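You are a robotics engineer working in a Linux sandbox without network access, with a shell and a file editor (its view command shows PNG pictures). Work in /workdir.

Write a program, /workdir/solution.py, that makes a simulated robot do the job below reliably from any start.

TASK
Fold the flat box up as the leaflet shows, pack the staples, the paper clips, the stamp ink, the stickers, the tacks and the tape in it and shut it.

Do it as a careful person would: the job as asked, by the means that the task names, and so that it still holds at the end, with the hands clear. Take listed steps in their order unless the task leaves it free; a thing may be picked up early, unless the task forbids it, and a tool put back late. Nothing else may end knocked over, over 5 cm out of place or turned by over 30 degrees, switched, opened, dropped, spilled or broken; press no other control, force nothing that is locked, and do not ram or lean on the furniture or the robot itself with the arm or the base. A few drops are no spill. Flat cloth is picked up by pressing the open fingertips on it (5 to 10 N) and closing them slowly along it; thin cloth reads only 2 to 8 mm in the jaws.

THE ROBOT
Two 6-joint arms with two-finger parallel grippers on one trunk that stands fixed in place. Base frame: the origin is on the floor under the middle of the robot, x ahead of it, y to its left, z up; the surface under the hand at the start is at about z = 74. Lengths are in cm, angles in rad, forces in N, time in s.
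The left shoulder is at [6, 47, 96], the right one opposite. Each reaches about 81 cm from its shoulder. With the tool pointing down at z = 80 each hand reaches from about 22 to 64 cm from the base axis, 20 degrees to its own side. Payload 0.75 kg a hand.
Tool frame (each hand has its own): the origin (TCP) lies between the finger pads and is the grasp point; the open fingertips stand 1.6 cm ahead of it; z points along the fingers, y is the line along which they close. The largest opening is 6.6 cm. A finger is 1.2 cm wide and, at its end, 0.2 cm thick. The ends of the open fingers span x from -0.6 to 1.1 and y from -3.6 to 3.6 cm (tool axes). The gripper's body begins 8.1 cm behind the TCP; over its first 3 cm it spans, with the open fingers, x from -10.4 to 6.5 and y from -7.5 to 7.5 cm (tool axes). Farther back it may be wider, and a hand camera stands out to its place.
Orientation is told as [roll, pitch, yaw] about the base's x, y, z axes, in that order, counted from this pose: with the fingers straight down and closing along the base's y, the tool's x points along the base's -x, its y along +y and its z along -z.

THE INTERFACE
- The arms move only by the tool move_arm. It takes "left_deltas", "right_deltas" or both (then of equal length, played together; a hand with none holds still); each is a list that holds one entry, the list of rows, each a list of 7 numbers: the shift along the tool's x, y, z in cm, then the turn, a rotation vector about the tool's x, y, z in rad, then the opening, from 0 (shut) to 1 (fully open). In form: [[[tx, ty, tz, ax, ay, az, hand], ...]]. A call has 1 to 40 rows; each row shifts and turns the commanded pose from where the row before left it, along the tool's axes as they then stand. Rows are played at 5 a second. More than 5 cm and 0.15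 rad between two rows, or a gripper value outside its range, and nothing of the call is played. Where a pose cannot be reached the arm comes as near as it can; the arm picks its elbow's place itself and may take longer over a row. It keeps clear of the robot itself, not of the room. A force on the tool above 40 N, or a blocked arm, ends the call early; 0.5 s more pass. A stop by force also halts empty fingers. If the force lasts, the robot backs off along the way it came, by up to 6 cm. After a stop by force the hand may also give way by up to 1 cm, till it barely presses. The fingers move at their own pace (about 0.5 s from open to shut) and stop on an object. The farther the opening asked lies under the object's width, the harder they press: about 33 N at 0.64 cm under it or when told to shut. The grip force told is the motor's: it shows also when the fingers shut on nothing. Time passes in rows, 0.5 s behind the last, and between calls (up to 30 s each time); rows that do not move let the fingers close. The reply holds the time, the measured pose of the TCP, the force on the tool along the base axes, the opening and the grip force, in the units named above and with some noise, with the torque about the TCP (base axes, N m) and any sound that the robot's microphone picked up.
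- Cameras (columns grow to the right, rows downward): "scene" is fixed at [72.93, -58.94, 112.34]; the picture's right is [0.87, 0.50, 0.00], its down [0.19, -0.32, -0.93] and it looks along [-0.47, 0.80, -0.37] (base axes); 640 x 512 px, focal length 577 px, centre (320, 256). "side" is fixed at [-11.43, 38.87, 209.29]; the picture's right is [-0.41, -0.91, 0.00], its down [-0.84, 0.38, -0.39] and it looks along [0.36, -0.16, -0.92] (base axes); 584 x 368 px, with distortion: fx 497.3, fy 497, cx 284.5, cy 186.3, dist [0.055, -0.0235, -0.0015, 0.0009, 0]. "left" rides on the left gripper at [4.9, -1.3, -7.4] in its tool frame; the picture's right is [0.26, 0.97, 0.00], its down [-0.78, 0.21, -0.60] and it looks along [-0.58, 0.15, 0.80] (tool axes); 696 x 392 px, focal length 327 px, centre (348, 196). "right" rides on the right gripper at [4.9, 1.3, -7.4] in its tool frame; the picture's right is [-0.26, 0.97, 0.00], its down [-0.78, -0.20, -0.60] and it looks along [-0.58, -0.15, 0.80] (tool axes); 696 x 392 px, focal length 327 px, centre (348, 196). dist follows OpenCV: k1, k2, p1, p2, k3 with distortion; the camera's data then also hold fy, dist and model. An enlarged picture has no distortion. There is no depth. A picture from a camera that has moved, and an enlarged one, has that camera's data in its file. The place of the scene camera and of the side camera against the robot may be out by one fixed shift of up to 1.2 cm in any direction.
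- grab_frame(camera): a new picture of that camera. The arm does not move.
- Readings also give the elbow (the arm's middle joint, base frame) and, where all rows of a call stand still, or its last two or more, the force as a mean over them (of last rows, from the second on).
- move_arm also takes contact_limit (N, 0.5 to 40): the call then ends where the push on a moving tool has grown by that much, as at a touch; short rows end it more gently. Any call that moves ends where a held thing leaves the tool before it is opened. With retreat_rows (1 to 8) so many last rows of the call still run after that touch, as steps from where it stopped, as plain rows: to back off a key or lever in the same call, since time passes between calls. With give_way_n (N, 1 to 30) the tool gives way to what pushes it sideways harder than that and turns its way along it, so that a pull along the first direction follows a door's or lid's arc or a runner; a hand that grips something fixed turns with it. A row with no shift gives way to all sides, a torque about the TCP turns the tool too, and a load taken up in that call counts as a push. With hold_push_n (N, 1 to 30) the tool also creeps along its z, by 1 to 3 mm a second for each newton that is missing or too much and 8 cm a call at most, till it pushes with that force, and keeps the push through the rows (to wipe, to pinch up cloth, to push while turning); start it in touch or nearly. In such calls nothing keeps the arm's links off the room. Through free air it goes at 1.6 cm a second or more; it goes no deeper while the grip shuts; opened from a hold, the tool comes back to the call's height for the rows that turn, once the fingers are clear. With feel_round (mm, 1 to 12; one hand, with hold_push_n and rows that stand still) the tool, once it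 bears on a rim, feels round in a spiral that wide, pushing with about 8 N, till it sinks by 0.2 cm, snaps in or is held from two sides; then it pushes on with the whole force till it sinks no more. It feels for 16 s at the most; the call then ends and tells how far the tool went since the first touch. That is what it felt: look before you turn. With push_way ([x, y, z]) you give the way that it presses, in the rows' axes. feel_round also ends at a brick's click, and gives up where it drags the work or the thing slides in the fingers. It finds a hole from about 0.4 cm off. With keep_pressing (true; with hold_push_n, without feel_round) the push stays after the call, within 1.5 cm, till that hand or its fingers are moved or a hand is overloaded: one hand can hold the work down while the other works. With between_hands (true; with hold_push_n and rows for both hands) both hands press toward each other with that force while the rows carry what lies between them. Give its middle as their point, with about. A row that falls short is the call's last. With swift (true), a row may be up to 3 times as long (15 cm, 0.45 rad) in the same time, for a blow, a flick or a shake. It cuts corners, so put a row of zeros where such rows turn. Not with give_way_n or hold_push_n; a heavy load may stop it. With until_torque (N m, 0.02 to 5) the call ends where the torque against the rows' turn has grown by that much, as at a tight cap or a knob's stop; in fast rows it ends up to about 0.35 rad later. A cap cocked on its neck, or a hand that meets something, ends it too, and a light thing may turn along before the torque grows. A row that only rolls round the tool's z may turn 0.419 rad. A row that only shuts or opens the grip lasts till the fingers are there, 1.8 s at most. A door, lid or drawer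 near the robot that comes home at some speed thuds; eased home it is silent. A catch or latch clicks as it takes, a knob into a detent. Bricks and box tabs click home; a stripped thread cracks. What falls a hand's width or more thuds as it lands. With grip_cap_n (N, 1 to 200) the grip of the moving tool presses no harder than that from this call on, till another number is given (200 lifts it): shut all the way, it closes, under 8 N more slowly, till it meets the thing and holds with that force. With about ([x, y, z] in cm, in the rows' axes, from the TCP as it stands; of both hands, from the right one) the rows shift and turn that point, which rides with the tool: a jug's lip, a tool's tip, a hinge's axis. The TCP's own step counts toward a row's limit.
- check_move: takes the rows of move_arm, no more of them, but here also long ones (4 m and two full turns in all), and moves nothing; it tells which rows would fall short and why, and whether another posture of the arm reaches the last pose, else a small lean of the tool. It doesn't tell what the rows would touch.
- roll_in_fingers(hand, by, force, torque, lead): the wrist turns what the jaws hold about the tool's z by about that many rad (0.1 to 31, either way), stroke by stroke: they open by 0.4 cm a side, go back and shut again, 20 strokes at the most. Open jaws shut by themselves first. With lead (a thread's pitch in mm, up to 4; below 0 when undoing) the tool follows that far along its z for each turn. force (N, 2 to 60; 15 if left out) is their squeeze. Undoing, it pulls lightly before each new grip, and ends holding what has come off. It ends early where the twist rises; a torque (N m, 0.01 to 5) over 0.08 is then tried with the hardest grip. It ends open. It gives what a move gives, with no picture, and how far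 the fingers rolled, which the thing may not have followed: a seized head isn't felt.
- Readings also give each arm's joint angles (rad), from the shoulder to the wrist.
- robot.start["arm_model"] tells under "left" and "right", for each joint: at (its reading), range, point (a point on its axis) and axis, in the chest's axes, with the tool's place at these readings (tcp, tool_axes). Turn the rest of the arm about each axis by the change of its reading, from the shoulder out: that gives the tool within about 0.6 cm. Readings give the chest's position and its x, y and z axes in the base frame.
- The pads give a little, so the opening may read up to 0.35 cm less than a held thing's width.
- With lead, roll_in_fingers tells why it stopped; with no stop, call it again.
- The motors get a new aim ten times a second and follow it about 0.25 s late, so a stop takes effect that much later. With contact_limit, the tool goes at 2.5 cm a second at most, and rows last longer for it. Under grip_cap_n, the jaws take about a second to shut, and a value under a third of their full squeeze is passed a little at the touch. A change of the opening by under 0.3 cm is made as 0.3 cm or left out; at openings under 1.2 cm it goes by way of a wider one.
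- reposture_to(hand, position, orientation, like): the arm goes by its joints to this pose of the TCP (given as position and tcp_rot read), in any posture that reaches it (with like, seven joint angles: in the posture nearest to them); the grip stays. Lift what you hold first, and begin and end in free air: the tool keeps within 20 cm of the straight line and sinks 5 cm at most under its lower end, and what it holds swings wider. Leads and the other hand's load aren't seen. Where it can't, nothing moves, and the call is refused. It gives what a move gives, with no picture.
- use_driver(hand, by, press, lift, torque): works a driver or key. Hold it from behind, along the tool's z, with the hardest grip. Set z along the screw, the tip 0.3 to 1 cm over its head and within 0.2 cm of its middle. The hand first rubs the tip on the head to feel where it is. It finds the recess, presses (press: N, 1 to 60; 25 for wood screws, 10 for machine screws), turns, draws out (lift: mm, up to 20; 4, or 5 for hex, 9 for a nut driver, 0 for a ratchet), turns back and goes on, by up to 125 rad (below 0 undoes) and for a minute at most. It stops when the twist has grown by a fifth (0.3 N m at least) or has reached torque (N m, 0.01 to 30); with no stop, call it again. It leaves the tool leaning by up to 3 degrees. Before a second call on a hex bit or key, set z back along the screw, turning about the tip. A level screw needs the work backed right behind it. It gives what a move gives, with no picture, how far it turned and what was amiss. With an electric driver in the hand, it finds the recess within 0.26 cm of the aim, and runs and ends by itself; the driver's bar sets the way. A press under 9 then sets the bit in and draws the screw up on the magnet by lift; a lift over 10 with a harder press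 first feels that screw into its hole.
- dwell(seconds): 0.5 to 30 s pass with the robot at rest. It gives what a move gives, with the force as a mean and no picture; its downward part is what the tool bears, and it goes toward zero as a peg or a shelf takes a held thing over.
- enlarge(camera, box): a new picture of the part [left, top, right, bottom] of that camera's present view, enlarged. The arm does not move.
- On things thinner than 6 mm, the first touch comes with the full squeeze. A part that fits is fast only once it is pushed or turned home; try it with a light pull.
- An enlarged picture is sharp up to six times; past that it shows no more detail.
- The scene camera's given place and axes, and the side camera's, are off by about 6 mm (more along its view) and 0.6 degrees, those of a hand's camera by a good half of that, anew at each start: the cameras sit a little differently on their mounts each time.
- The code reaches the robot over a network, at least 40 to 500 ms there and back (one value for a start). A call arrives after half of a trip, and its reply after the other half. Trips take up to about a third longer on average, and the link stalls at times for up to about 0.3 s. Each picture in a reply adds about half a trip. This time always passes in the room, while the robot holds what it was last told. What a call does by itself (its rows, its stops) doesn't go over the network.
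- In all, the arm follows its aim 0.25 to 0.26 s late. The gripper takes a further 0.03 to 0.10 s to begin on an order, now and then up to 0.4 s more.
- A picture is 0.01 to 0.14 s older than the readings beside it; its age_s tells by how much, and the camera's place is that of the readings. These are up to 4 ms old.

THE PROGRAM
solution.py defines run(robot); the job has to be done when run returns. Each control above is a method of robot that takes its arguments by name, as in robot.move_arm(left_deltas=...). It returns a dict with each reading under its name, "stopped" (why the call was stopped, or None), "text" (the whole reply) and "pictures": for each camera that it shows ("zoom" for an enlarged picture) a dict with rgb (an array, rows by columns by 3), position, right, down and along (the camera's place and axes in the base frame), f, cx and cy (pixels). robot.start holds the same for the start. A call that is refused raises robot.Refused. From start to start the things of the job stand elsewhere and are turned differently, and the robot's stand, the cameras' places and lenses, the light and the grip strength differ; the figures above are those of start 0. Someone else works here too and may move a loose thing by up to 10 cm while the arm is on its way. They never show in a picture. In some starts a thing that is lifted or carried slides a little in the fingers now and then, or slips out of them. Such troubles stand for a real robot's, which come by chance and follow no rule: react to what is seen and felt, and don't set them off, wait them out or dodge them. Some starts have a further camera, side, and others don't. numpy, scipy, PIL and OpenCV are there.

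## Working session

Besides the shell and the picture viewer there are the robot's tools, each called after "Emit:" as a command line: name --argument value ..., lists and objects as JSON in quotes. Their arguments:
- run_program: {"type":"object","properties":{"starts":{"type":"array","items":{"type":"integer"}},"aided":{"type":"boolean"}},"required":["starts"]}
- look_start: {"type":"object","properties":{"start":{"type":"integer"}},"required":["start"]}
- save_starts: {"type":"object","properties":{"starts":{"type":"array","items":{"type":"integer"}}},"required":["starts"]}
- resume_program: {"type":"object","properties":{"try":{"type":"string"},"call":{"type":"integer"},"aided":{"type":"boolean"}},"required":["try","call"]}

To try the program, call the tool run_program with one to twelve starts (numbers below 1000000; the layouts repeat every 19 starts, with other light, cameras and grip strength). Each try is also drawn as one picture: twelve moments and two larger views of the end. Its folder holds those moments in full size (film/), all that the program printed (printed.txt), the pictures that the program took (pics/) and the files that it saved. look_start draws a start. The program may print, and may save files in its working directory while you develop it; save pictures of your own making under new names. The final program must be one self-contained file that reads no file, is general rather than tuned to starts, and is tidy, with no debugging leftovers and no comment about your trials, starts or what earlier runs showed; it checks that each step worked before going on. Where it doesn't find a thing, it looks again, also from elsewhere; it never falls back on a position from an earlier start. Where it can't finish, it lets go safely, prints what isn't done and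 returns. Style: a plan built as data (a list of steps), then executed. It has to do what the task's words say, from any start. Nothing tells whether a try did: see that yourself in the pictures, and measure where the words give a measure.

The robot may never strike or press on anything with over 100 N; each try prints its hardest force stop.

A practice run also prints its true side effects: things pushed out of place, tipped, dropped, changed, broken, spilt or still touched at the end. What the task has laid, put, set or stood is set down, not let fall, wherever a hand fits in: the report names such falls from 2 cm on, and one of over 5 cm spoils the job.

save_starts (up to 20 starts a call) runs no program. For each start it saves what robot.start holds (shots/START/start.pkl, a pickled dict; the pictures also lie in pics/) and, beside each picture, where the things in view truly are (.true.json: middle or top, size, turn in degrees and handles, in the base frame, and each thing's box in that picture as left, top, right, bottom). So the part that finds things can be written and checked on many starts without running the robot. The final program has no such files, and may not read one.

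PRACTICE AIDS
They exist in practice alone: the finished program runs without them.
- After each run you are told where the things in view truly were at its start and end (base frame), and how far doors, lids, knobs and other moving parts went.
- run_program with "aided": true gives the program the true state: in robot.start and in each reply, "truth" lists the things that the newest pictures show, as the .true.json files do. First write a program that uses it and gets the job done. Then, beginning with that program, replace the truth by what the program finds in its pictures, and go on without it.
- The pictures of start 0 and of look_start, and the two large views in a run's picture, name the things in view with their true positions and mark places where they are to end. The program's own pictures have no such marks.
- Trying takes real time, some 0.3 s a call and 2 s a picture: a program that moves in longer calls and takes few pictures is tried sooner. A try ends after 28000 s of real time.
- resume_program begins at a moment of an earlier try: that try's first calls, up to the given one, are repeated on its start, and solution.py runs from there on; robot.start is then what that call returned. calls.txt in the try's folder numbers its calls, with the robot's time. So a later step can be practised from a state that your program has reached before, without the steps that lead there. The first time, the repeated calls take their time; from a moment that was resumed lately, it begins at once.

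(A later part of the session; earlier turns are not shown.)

View /workdir/tmp/sheet_scene.png

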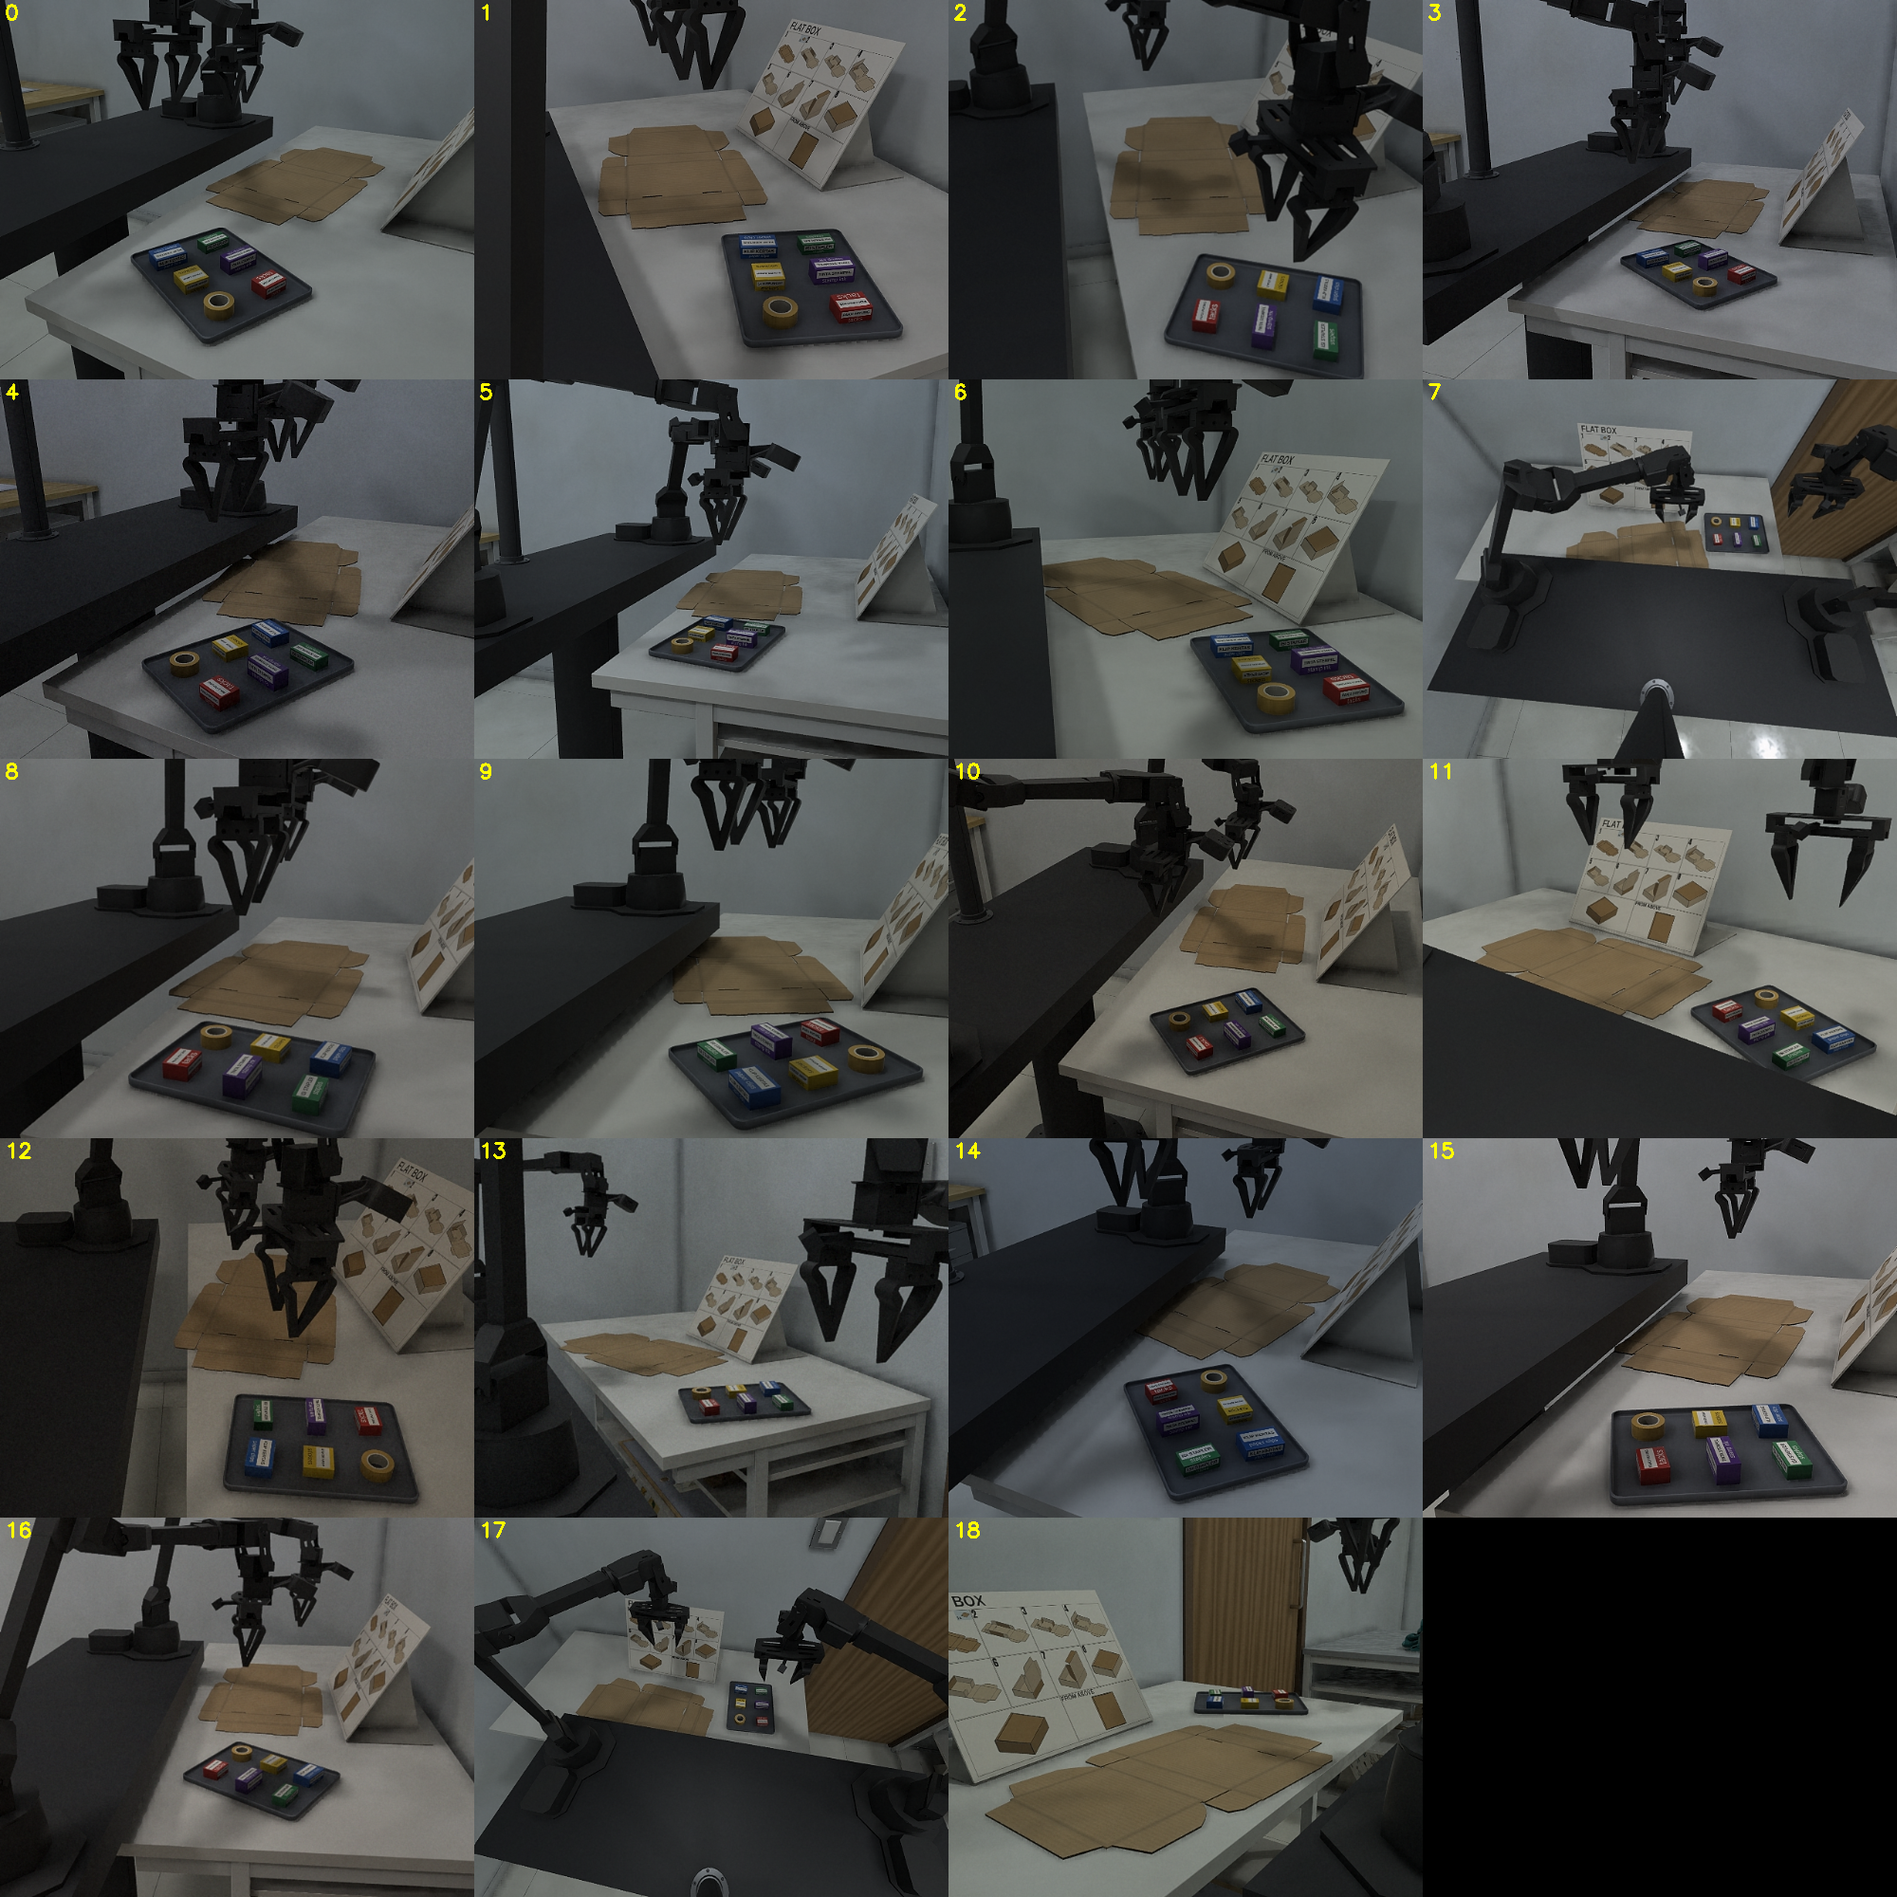

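View /workdir/tmp/sheet_side.png

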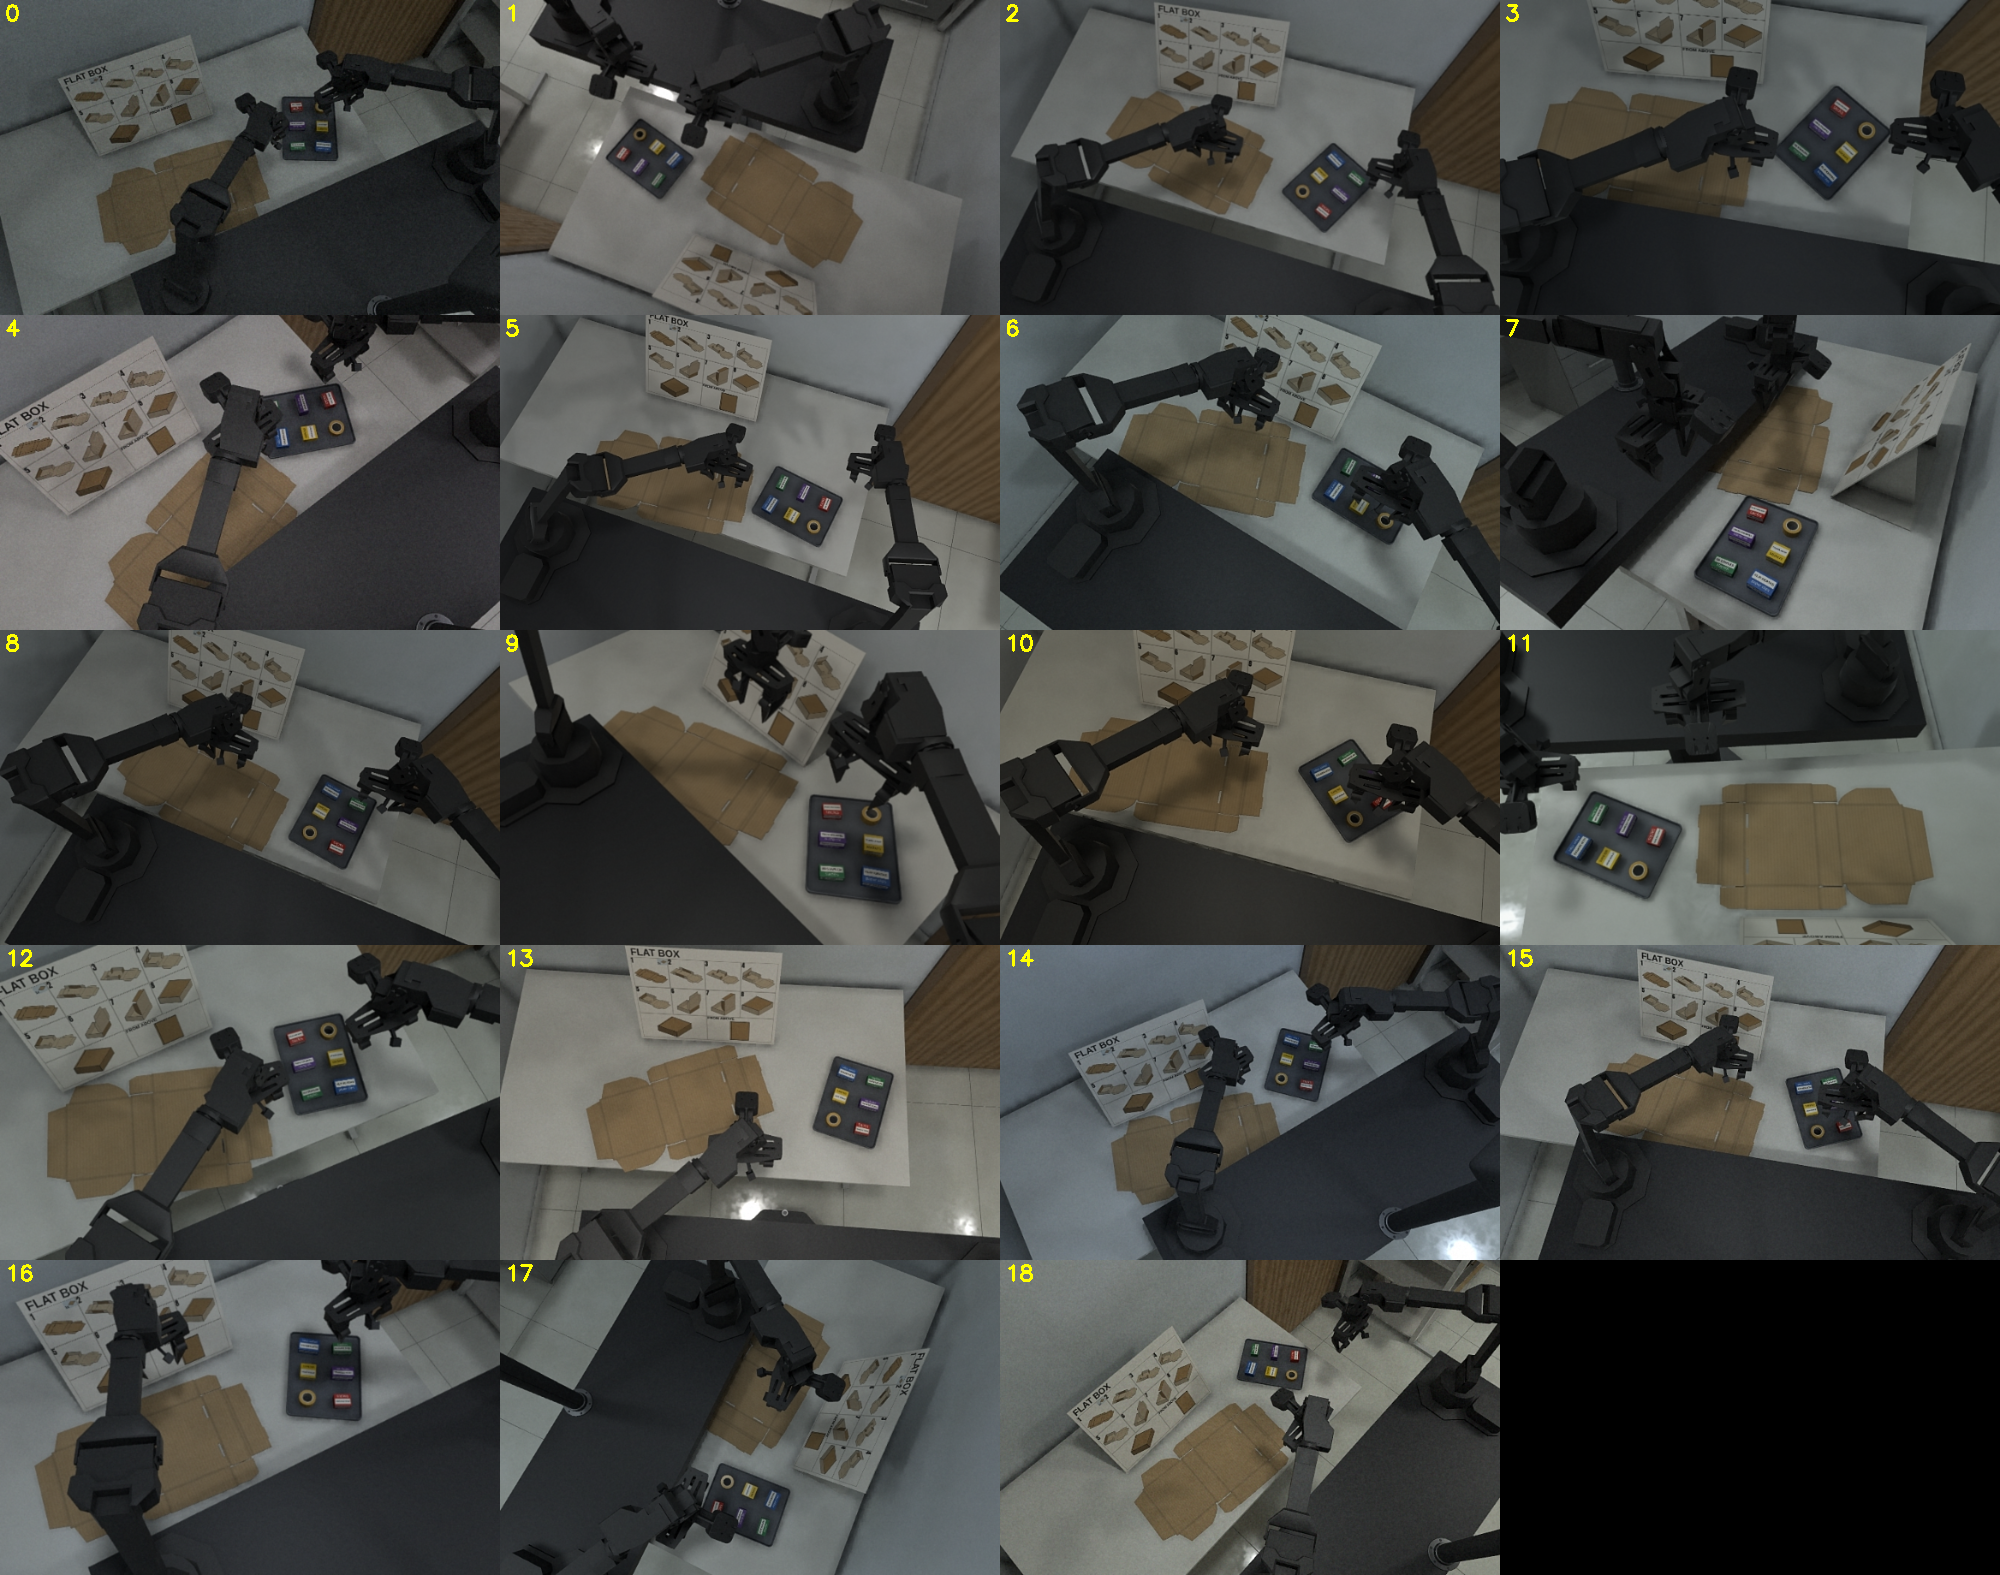

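```bash
cd /workdir; cat > solution.py <<'E'
import numpy as np, json, pickle
def run(robot):
    print([m for m in dir(robot) if not m.startswith('_')])
    s=robot.start
    print(json.dumps(s.get('truth'),default=str)[:200])
    r=robot.enlarge(camera='side', box=[140,0,340,130])
    print(r['text'])
    r=robot.enlarge(camera='side', box=[150,0,250,65])
    r=robot.enlarge(camera='side', box=[240,0,340,65])
    r=robot.enlarge(camera='side', box=[150,40,250,105])
    r=robot.enlarge(camera='side', box=[240,40,340,105])
    r=robot.enlarge(camera='side', box=[90,100,340,280])
    r=robot.enlarge(camera='scene', box=[280,140,450,320])
    print({k:(v.shape if hasattr(v,'shape') else v) for k,v in r['pictures']['zoom'].items()})
    for t in r.get('truth',[]): print(t)
E
python3 - <<'E'
import json,os
seen={}
for s in range(19):
    for cam in ('scene','side','left','right'):
        p=f'/workdir/shots/{s}/pics/000_{cam}.true.json'
        for t in json.load(open(p))['things']:
            if t['name'] not in seen: seen[t['name']]=(s,t)
for n,(s,t) in seen.items(): print(s,{k:v for k,v in t.items() if k!='box'})
E
```

```text
0 {'name': 'flat box', 'centre': [36.0, 30.8, 74.1], 'size': [20.3, 17.3, 0.3], 'yaw': -7.0, 'tilt': 0, 'foot_top_z': [74.0, 74.3]}
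0 {'name': 'staples', 'centre': [36.6, -4.2, 75.3], 'size': [5.0, 2.8, 1.8], 'yaw': -112.0, 'tilt': 0, 'foot_top_z': [74.4, 76.2]}
0 {'name': 'flat box inside', 'top': [36.0, 30.9, 74.3], 'size': [17.6, 13.6], 'yaw': -7.0}
0 {'name': 'paper clips', 'centre': [32.8, -12.1, 75.4], 'size': [5.4, 3.6, 2.0], 'yaw': -119.0, 'tilt': 0, 'foot_top_z': [74.4, 76.4]}
0 {'name': 'stamp ink', 'centre': [43.6, -7.5, 75.7], 'size': [5.6, 2.6, 2.6], 'yaw': -113.0, 'tilt': 0, 'foot_top_z': [74.4, 77.0]}
0 {'name': 'stickers', 'centre': [39.9, -15.5, 75.3], 'size': [4.0, 4.0, 1.8], 'yaw': -117.0, 'tilt': 0, 'foot_top_z': [74.4, 76.2]}
0 {'name': 'tacks', 'centre': [50.7, -10.9, 75.4], 'size': [4.2, 3.2, 2.0], 'yaw': -110.0, 'tilt': 0, 'foot_top_z': [74.4, 76.4]}
0 {'name': 'tape', 'centre': [46.9, -18.8, 75.3], 'size': [4.2, 4.0, 1.8], 'yaw': -118.0, 'tilt': 0, 'foot_top_z': [74.4, 76.2]}
0 {'name': 'flat box inner wall', 'centre': [33.8, 13.7, 74.1], 'handles': [[33.5, 11.9, 74.1]], 'moves': 'turns', 'axis': [-0.99, 0.13, 0.0], 'pivot': [34.1, 16.3, 74.1], 'now': -0.0, 'shut_open': [90.0, 0.0]}
0 {'name': 'flat box wall top', 'centre': [34.1, 16.6, 74.1], 'moves': 'turns', 'axis': [-0.99, 0.13, 0.0], 'pivot': [34.2, 16.9, 74.1], 'now': -0.0, 'shut_open': [90.0, 0.0]}
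0 {'name': 'flat box front wall', 'centre': [34.5, 19.5, 74.1], 'moves': 'turns', 'axis': [-0.99, 0.13, 0.0], 'pivot': [34.9, 22.2, 74.1], 'now': -0.0, 'shut_open': [90.0, 0.0]}
0 {'name': 'flat box left front ear', 'centre': [21.8, 21.2, 74.1], 'handles': [[22.6, 18.9, 74.1]], 'moves': 'turns', 'axis': [-0.99, 0.13, 0.0], 'pivot': [22.1, 24.2, 74.1], 'now': -0.0, 'shut_open': [90.0, 0.0]}
0 {'name': 'flat box right front ear', 'centre': [47.2, 18.0, 74.1], 'handles': [[46.5, 15.8, 74.1]], 'moves': 'turns', 'axis': [-0.99, 0.13, 0.0], 'pivot': [47.7, 20.9, 74.1], 'now': -0.0, 'shut_open': [90.0, 0.0]}
0 {'name': 'grey goods tray', 'centre': [41.7, -11.5, 74.6], 'size': [19.0, 25.0, 1.2], 'yaw': -115.0, 'tilt': 0, 'foot_top_z': [74.0, 75.2]}
0 {'name': 'flat box left side', 'centre': [23.2, 32.4, 74.1], 'moves': 'turns', 'axis': [0.13, 0.99, 0.0], 'pivot': [25.9, 32.1, 74.1], 'now': 0.0, 'shut_open': [90.0, 0.0]}
0 {'name': 'flat box right side', 'centre': [48.7, 29.1, 74.1], 'moves': 'turns', 'axis': [-0.13, -0.99, 0.0], 'pivot': [46.0, 29.5, 74.1], 'now': 0.0, 'shut_open': [90.0, 0.0]}
2 {'name': 'flat box left back ear', 'centre': [32.4, 30.3, 74.1], 'handles': [[33.9, 32.3, 74.1]], 'moves': 'turns', 'axis': [0.98, -0.18, 0.0], 'pivot': [31.8, 27.4, 74.1], 'now': 0.0, 'shut_open': [90.0, 0.0]}
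6 {'name': 'flat box back wall', 'centre': [32.6, 41.7, 74.1], 'moves': 'turns', 'axis': [0.94, 0.33, 0.0], 'pivot': [33.5, 39.1, 74.1], 'now': -0.0, 'shut_open': [90.0, 0.0]}
13 {'name': 'flat box left lid wing', 'centre': [33.1, 48.7, 74.1], 'handles': [[31.1, 49.3, 74.1]], 'moves': 'turns', 'axis': [-0.36, 0.93, 0.0], 'pivot': [35.2, 49.2, 74.1], 'now': 0.0, 'shut_open': [90.0, 0.0]}
14 {'name': 'flat box right back ear', 'centre': [43.9, 35.7, 74.1], 'handles': [[44.2, 38.0, 74.1]], 'moves': 'turns', 'axis': [0.95, -0.31, 0.0], 'pivot': [43.0, 32.9, 74.1], 'now': 0.0, 'shut_open': [90.0, 0.0]}
14 {'name': 'flat box leaflet', 'centre': [58.7, 34.9, 87.3], 'size': [42.0, 19.3, 26.5], 'yaw': -95.0, 'tilt': 0, 'foot_top_z': [74.0, 100.5]}
```

Emit:
run_program --starts '[13]' --aided true

```text
start 13: the program ran to its end; ended at 4 s after 7 calls; force stops 0; side effects: none; picture: runs/002_start13/film.png
truly, at the start (base frame, cm): flat box middle [52.1, 31.9, 74.1], turned 21.0 degrees; staples middle [60.8, -20.1, 75.3], turned 78.0 degrees; flat box inside top [52.1, 32.1, 74.3], turned 21.0 degrees; paper clips middle [63.2, -11.6, 75.4], turned 71.0 degrees; stamp ink middle [53.3, -18.0, 75.7], turned 77.0 degrees; stickers middle [55.6, -9.5, 75.3], turned 73.0 degrees; tacks middle [45.8, -16.0, 75.4], turned 80.0 degrees; tape middle [48.1, -7.5, 75.3], turned 72.0 degrees; flat box left side middle [40.1, 27.4, 74.1], turned to 0.0 degrees (shut 90.0, open 0.0); flat box left front ear middle [44.2, 16.9, 74.1], turned to -0.0 degrees (shut 90.0, open 0.0); flat box left back ear middle [36.1, 37.9, 74.1], turned to 0.0 degrees (shut 90.0, open 0.0); flat box front wall middle [56.2, 21.4, 74.1], turned to -0.0 degrees (shut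 90.0, open 0.0); flat box wall top middle [57.2, 18.6, 74.1], turned to -0.0 degrees (shut 90.0, open 0.0); flat box inner wall middle [58.3, 15.8, 74.1], turned to -0.0 degrees (shut 90.0, open 0.0); flat box back wall middle [48.1, 42.5, 74.1], turned to -0.0 degrees (shut 90.0, open 0.0); flat box left lid wing middle [33.1, 48.7, 74.1], turned to 0.0 degrees (shut 90.0, open 0.0)
truly, at the end (base frame, cm): flat box middle [52.1, 31.9, 74.1], turned 21.0 degrees; staples middle [60.8, -20.1, 75.3], turned 78.0 degrees; flat box inside top [52.1, 32.1, 74.3], turned 21.0 degrees; paper clips middle [63.2, -11.6, 75.4], turned 71.0 degrees; stamp ink middle [53.3, -18.0, 75.7], turned 77.0 degrees; stickers middle [55.6, -9.5, 75.3], turned 73.0 degrees; tacks middle [45.8, -16.0, 75.4], turned 80.0 degrees; tape middle [48.1, -7.5, 75.3], turned 72.0 degrees; flat box left side middle [40.1, 27.4, 74.1], turned to 0.0 degrees (shut 90.0, open 0.0); flat box left front ear middle [44.2, 16.9, 74.1], turned to -0.0 degrees (shut 90.0, open 0.0); flat box left back ear middle [36.1, 37.9, 74.1], turned to 0.0 degrees (shut 90.0, open 0.0); flat box front wall middle [56.2, 21.4, 74.1], turned to -0.0 degrees (shut 90.0, open 0.0); flat box wall top middle [57.2, 18.6, 74.1], turned to -0.0 degrees (shut 90.0, open 0.0); flat box inner wall middle [58.3, 15.8, 74.1], turned to -0.0 degrees (shut 90.0, open 0.0); flat box back wall middle [48.1, 42.5, 74.1], turned to -0.0 degrees (shut 90.0, open 0.0); flat box left lid wing middle [33.1, 48.7, 74.1], turned to 0.0 degrees (shut 90.0, open 0.0)
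truly, parts that move: flat box left side turns from 90 (shut) to 0 (open) degrees: 0 at the start, 0 to 0 on the way, 0 at the end; flat box left front ear turns from 90 (shut) to 0 (open) degrees: -0 at the start, -0 to -0 on the way, -0 at the end; flat box left back ear turns from 90 (shut) to 0 (open) degrees: 0 at the start, 0 to 0 on the way, 0 at the end; flat box front wall turns from 90 (shut) to 0 (open) degrees: -0 at the start, -0 to -0 on the way, -0 at the end; flat box wall top turns from 90 (shut) to 0 (open) degrees: -0 at the start, -0 to -0 on the way, -0 at the end; flat box inner wall turns from 90 (shut) to 0 (open) degrees: -0 at the start, -0 to -0 on the way, -0 at the end; flat box back wall turns from 90 (shut) to 0 (open) degrees: -0 at the start, -0 to -0 on the way, -0 at the end; flat box left lid wing turns from 90 (shut) to 0 (open) degrees: 0 at the start, 0 to 0 on the way, 0 at the end
2.1, 31.9, 74.1], 'size': [20.3, 17.3, 0.3], 'yaw': 21.0, 'tilt': 0, 'foot_top_z': [74.0, 74.3]}
{'name': 'staples', 'centre': [60.8, -20.1, 75.3], 'size': [5.0, 2.8, 1.8], 'yaw': 78.0, 'tilt': 0, 'foot_top_z': [74.4, 76.2]}
{'name': 'flat box inside', 'top': [52.1, 32.1, 74.3], 'size': [17.6, 13.6], 'yaw': 21.0}
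{'name': 'paper clips', 'centre': [63.2, -11.6, 75.4], 'size': [5.4, 3.6, 2.0], 'yaw': 71.0, 'tilt': 0, 'foot_top_z': [74.4, 76.4]}
{'name': 'stamp ink', 'centre': [53.3, -18.0, 75.7], 'size': [5.6, 2.6, 2.6], 'yaw': 77.0, 'tilt': 0, 'foot_top_z': [74.4, 77.0]}
{'name': 'stickers', 'centre': [55.6, -9.5, 75.3], 'size': [4.0, 4.0, 1.8], 'yaw': 73.0, 'tilt': 0, 'foot_top_z': [74.4, 76.2]}
{'name': 'tacks', 'centre': [45.8, -16.0, 75.4], 'size': [4.2, 3.2, 2.0], 'yaw': 80.0, 'tilt': 0, 'foot_top_z': [74.4, 76.4]}
{'name': 'tape', 'centre': [48.1, -7.5, 75.3], 'size': [4.2, 4.0, 1.8], 'yaw': 72.0, 'tilt': 0, 'foot_top_z': [74.4, 76.2]}
{'name': 'flat box left side', 'centre': [40.1, 27.4, 74.1], 'moves': 'turns', 'axis': [-0.36, 0.93, 0.0], 'pivot': [42.6, 28.3, 74.1], 'now': 0.0, 'shut_open': [90.0, 0.0]}
{'name': 'flat box left front ear', 'centre': [44.2, 16.9, 74.1], 'handles': [[46.0, 15.1, 74.1]], 'moves': 'turns', 'axis': [-0.93, -0.36, 0.0], 'pivot': [43.1, 19.6, 74.1], 'now': -0.0, 'shut_open': [90.0, 0.0]}
{'name': 'flat box left back ear', 'centre': [36.1, 37.9, 74.1], 'handles': [[36.3, 40.4, 74.1]], 'moves': 'turns', 'axis': [0.93, 0.36, 0.0], 'pivot': [37.1, 35.1, 74.1], 'now': 0.0, 'shut_open': [90.0, 0.0]}
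{'name': 'flat box front wall', 'centre': [56.2, 21.4, 74.1], 'moves': 'turns', 'axis': [-0.93, -0.36, 0.0], 'pivot': [55.2, 23.9, 74.1], 'now': -0.0, 'shut_open': [90.0, 0.0]}
{'name': 'flat box wall top', 'centre': [57.2, 18.6, 74.1], 'moves': 'turns', 'axis': [-0.93, -0.36, 0.0], 'pivot': [57.1, 18.9, 74.1], 'now': -0.0, 'shut_open': [90.0, 0.0]}
{'name': 'flat box inner wall', 'centre': [58.3, 15.8, 74.1], 'handles': [[58.9, 14.1, 74.1]], 'moves': 'turns', 'axis': [-0.93, -0.36, 0.0], 'pivot': [57.3, 18.3, 74.1], 'now': -0.0, 'shut_open': [90.0, 0.0]}
{'name': 'flat box back wall', 'centre': [48.1, 42.5, 74.1], 'moves': 'turns', 'axis': [0.93, 0.36, 0.0], 'pivot': [49.0, 40.0, 74.1], 'now': -0.0, 'shut_open': [90.0, 0.0]}
{'name': 'flat box left lid wing', 'centre': [33.1, 48.7, 74.1], 'handles': [[31.1, 49.3, 74.1]], 'moves': 'turns', 'axis': [-0.36, 0.93, 0.0], 'pivot': [35.2, 49.2, 74.1], 'now': 0.0, 'shut_open': [90.0, 0.0]}
```

```bash
cd /workdir; ls -R runs; cat runs/002_start13/calls.txt; head -c 2500 runs/002_start13/printed.txt
```

```text
runs:
002_start13

runs/002_start13:
calls.txt
film
film.png
pics
printed.txt
solution.py

runs/002_start13/film:
00_0s.png
01_0s.png
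02_0s.png
03_0s.png
04_0s.png
05_0s.png
06_4s.png
07_4s.png
08_4s.png
09_4s.png
10_4s.png
11_4s.png

runs/002_start13/pics:
000_left.json
000_left.png
000_right.json
000_right.png
000_scene.json
000_scene.png
000_side.json
000_side.png
001_zoom.json
001_zoom.png
002_zoom.json
002_zoom.png
003_zoom.json
003_zoom.png
004_zoom.json
004_zoom.png
005_zoom.json
005_zoom.png
006_zoom.json
006_zoom.png
007_zoom.json
007_zoom.png
1 0.3 s enlarge
2 0.8 s enlarge
3 1.4 s enlarge
4 2.1 s enlarge
5 2.6 s enlarge
6 3.3 s enlarge
7 4.0 s enlarge
['Refused', 'start']
[{"name": "flat box", "centre": [52.1, 31.9, 74.1], "size": [20.3, 17.3, 0.3], "yaw": 21.0, "tilt": 0, "foot_top_z": [74.0, 74.3]}, {"name": "staples", "centre": [60.8, -20.1, 75.3], "size": [5.0, 2.8
2.89 times; it has an f, cx and cy of its own
{'position': (3,), 'right': (3,), 'down': (3,), 'along': (3,), 'f': 2000.7, 'cx': 192.0, 'cy': 330.0, 'age_s': 0.019, 'rgb': (512, 640, 3)}
{'name': 'flat box', 'centre': [52.1, 31.9, 74.1], 'size': [20.3, 17.3, 0.3], 'yaw': 21.0, 'tilt': 0, 'foot_top_z': [74.0, 74.3]}
{'name': 'staples', 'centre': [60.8, -20.1, 75.3], 'size': [5.0, 2.8, 1.8], 'yaw': 78.0, 'tilt': 0, 'foot_top_z': [74.4, 76.2]}
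{'name': 'flat box inside', 'top': [52.1, 32.1, 74.3], 'size': [17.6, 13.6], 'yaw': 21.0}
{'name': 'paper clips', 'centre': [63.2, -11.6, 75.4], 'size': [5.4, 3.6, 2.0], 'yaw': 71.0, 'tilt': 0, 'foot_top_z': [74.4, 76.4]}
{'name': 'stamp ink', 'centre': [53.3, -18.0, 75.7], 'size': [5.6, 2.6, 2.6], 'yaw': 77.0, 'tilt': 0, 'foot_top_z': [74.4, 77.0]}
{'name': 'stickers', 'centre': [55.6, -9.5, 75.3], 'size': [4.0, 4.0, 1.8], 'yaw': 73.0, 'tilt': 0, 'foot_top_z': [74.4, 76.2]}
{'name': 'tacks', 'centre': [45.8, -16.0, 75.4], 'size': [4.2, 3.2, 2.0], 'yaw': 80.0, 'tilt': 0, 'foot_top_z': [74.4, 76.4]}
{'name': 'tape', 'centre': [48.1, -7.5, 75.3], 'size': [4.2, 4.0, 1.8], 'yaw': 72.0, 'tilt': 0, 'foot_top_z': [74.4, 76.2]}
{'name': 'flat box left side', 'centre': [40.1, 27.4, 74.1], 'moves': 'turns', 'axis': [-0.36, 0.93, 0.0], 'pivot': [42.6, 28.3, 74.1], 'now': 0.0, 'shut_open': [90.0, 0.0]}
{'name': 'flat box left front ear', 'centre': [44.2, 16.9, 74.1], 'handles': [[46.0, 15.1, 74.1]], 'moves': 'turns', 'axis': [-0.93, -0.36, 0.0], 'pivot': [43.1, 19.6, 74.1], 'now': -0.0, 'shut_open': [90.0, 0.0]}
{'name': 'flat box left back ear', 'centre': [36.1, 37.9, 74.1], 'handles': [[36.3, 40.4, 74.1]], 'moves': 'turns', 'axis': [0.93, 0.36, 0.0], 'pivot': [37.1, 35.1, 74.1], 'now': 0.0, 'shut_open': [90.0, 0.0]}
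{'name': 'flat box front wall', 'centre': [56.2, 21.4, 74.1], 'moves': 'turns', 'axis': [-0.93, -0.36, 0.0], 'pivot': [55.2, 23.9, 74.1], 'now': -0.0, 'shut_open': [90.0, 0.0]}
{'name': 'flat box wall top', 'centre': [57.2, 18.6, 74.1], 'moves': 'turns', 'axis': [-0.93, -0.36, 0.0], 'pivot': [57.1, 18.9, 74.1], 'now': -0.0, 'shut_open': [90.0, 0.0]}
{'name': 'flat box inner wall', 'centre': [58.3, 15.8, 74.1], 'handles': [[58.9, 14.1, 74.1]], 'moves': 'turns', 'axis': [-0.93, -0.36, 0.0], 'pivot': [57
```

View /workdir/runs/002_start13/pics/001_zoom.png

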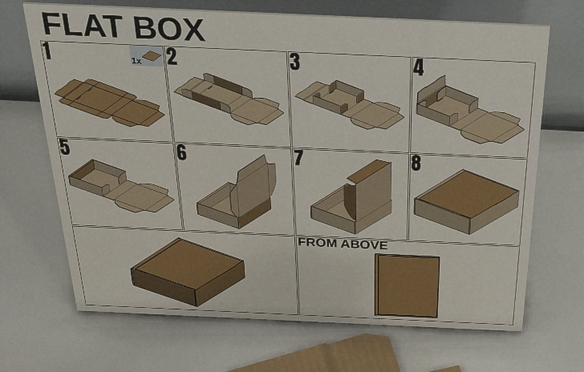

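View /workdir/runs/002_start13/pics/006_zoom.png

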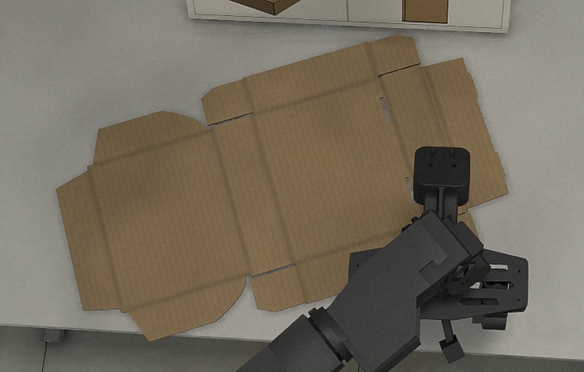

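```bash
cd /workdir; python3 -c "
import cv2,numpy as np
I=[cv2.resize(cv2.imread(f'runs/002_start13/pics/00{i}_zoom.png'),None,fx=1.6,fy=1.6,interpolation=cv2.INTER_CUBIC) for i in (2,3,4,5)]
cv2.imwrite('tmp/a.png',np.clip(np.vstack([np.hstack(I[:2]),np.hstack(I[2:])])*1.5,0,255).astype('uint8'))"
```

```text
(no output)
```

View /workdir/tmp/a.png

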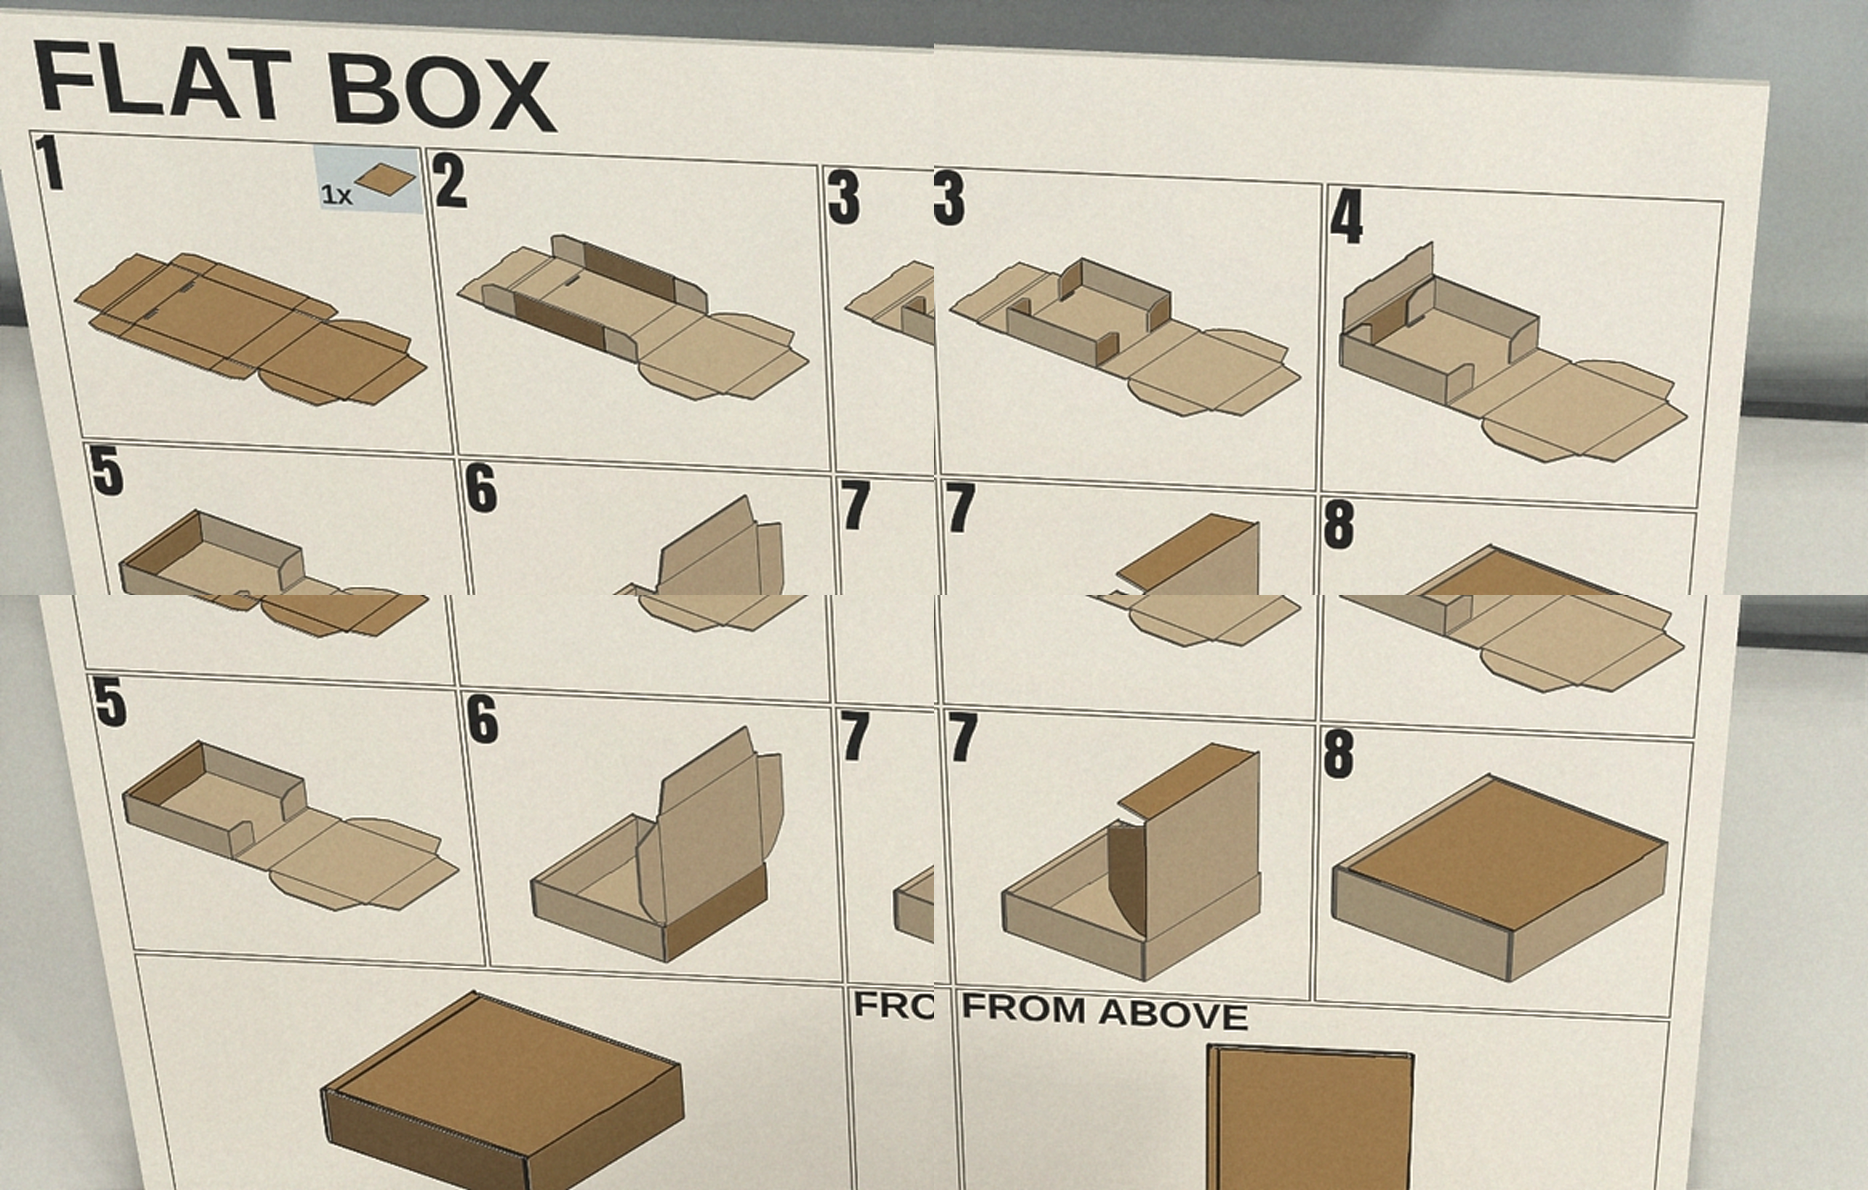

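```bash
cd /workdir; cat > kit.py <<'E'
import numpy as np, json, pickle, cv2, time
from scipy.spatial.transform import Rotation as Rot, Slerp
np.set_printoptions(precision=2,suppress=True,linewidth=200)
R0=np.diag([-1.,1,-1])
def rot(axis,deg):
    a=np.array({'x':(1,0,0),'y':(0,1,0),'z':(0,0,1)}[axis] if isinstance(axis,str) else axis,float)
    return Rot.from_rotvec(a/np.linalg.norm(a)*np.radians(deg)).as_matrix()
def rpy2R(r): return Rot.from_euler('xyz',r).as_matrix()@R0
def R2rpy(R): return Rot.from_matrix(R@R0).as_euler('xyz')
def unit(v): v=np.array(v,float); return v/np.linalg.norm(v)
def frame(z,y):
    z=unit(z); y=np.array(y,float); y=unit(y-z*(y@z)); return np.column_stack([np.cross(y,z),y,z])
SH={'left':np.array([6,47,96.]),'right':np.array([6,-47,96.])}
LO=np.array([-3.054,-1.815,0.035,-3.054,-1.833,-3.054]); HI=np.array([3.054,1.222,3.107,3.054,2.199,3.054])
def brief(r,h):
    return f"t={r['t']:.1f} {h} p={np.array(r[h+'_position'])} rpy={np.degrees(r[h+'_tcp_rot'])} F={np.array(r[h+'_contact_force'])} o={r[h+'_opening']} g={r[h+'_grip_force']} stop={r['stopped']}"
def angles(r):
    return {t['name'][9:]:t['now'] for t in r.get('truth',[]) if 'now' in t}
def boxtruth(r):
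    for t in r.get('truth',[]):
        if t['name']=='flat box': return t
class Bot:
    def __init__(s,robot):
        s.robot=robot; s.r=robot.start; s.cmd={}; s.op={}
        for h in SH:
            s.cmd[h]=s.pose(h); s.op[h]=min(1,s.r[h+'_opening']/6.6)
    def pose(s,h): return np.array(s.r[h+'_position'],float),rpy2R(s.r[h+'_tcp_rot'])
    def rows(s,h,way,step=3.0,turn=0.14):
        p,R=s.cmd[h]; o=s.op[h]; out=[]
        for q,Q,o2 in way:
            q=p if q is None else np.array(q,float); Q=R if Q is None else Q; o2=o if o2 is None else o2
            rv=Rot.from_matrix(R.T@Q).as_rotvec()
            n=int(max(1,np.ceil(np.linalg.norm(q-p)/step-1e-6),np.ceil(np.linalg.norm(rv)/turn-1e-6)))
            d=(q-p)/n
            for i in range(n):
                out.append(list(R.T@d)+list(rv/n)+[float(o+(o2-o)*(i+1)/n)]); R=R@Rot.from_rotvec(rv/n).as_matrix()
            p,R,o=q,Q,o2
        return out,(p,R),o
    def go(s,h,way,step=3.0,turn=0.14,tag='',**kw):
        rows,end,o=s.rows(h,way,step,turn)
        for i in range(0,len(rows),40):
            s.r=s.robot.move_arm(**{h+'_deltas':[rows[i:i+40]]},**kw)
            if s.r['stopped']: break
        s.cmd[h]=end; s.op[h]=o
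        if s.r['stopped']: s.cmd[h]=s.pose(h)
        b=boxtruth(s.r)
        print(tag,brief(s.r,h),'err',s.pose(h)[0]-end[0],'\n      ',b and (b['centre'],b['yaw'],b['tilt']),angles(s.r))
        return s.r
E
cat > exp.py <<'E'
def run(robot):
    b=Bot(robot)
    t=boxtruth(robot.start); c=np.array(t['centre']); B=rot('z',t['yaw'])
    t0=time.time()
    r=b.go('left',[(c+[0,0,24],B@rot('y',30)@R0,1)])
    print(r['text']); print(r.keys(), r['pictures'].keys(), time.time()-t0)
    for i in range(3): b.go('left',[(None,None,None)])
    for i in range(3): b.go('left',[(b.cmd['left'][0]+[0,0.3,0],None,None)])
    r=robot.grab_frame(camera='left'); print(r['text'],r.keys())
    r=robot.check_move(left_deltas=[[[0,0,-5,0,0,0,1],[-60,0,0,0,0,0,1]]]); print(r)
    b.go('left',[(c+[0,0,5],B@R0,0)])
    r=b.go('left',[(c+[0,0,0],B@R0,0)],contact_limit=5,step=0.5); print(r['text'])
    for i in range(2): b.go('left',[(None,None,None)])
    b.go('left',[(b.cmd['left'][0]+[0,0,3],None,None)])
    b.go('left',[(c+[0,0,0],B@R0,0)],step=0.5)
    b.go('left',[(c+[0,0,-1],B@R0,0)],step=0.5)
    b.go('left',[(c+[0,-4,-1],B@R0,0)],step=0.5)
    b.go('left',[(c+[0,-4,10],B@R0,0)])
E
cat kit.py exp.py > solution.py
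```

```text
(no output)
```

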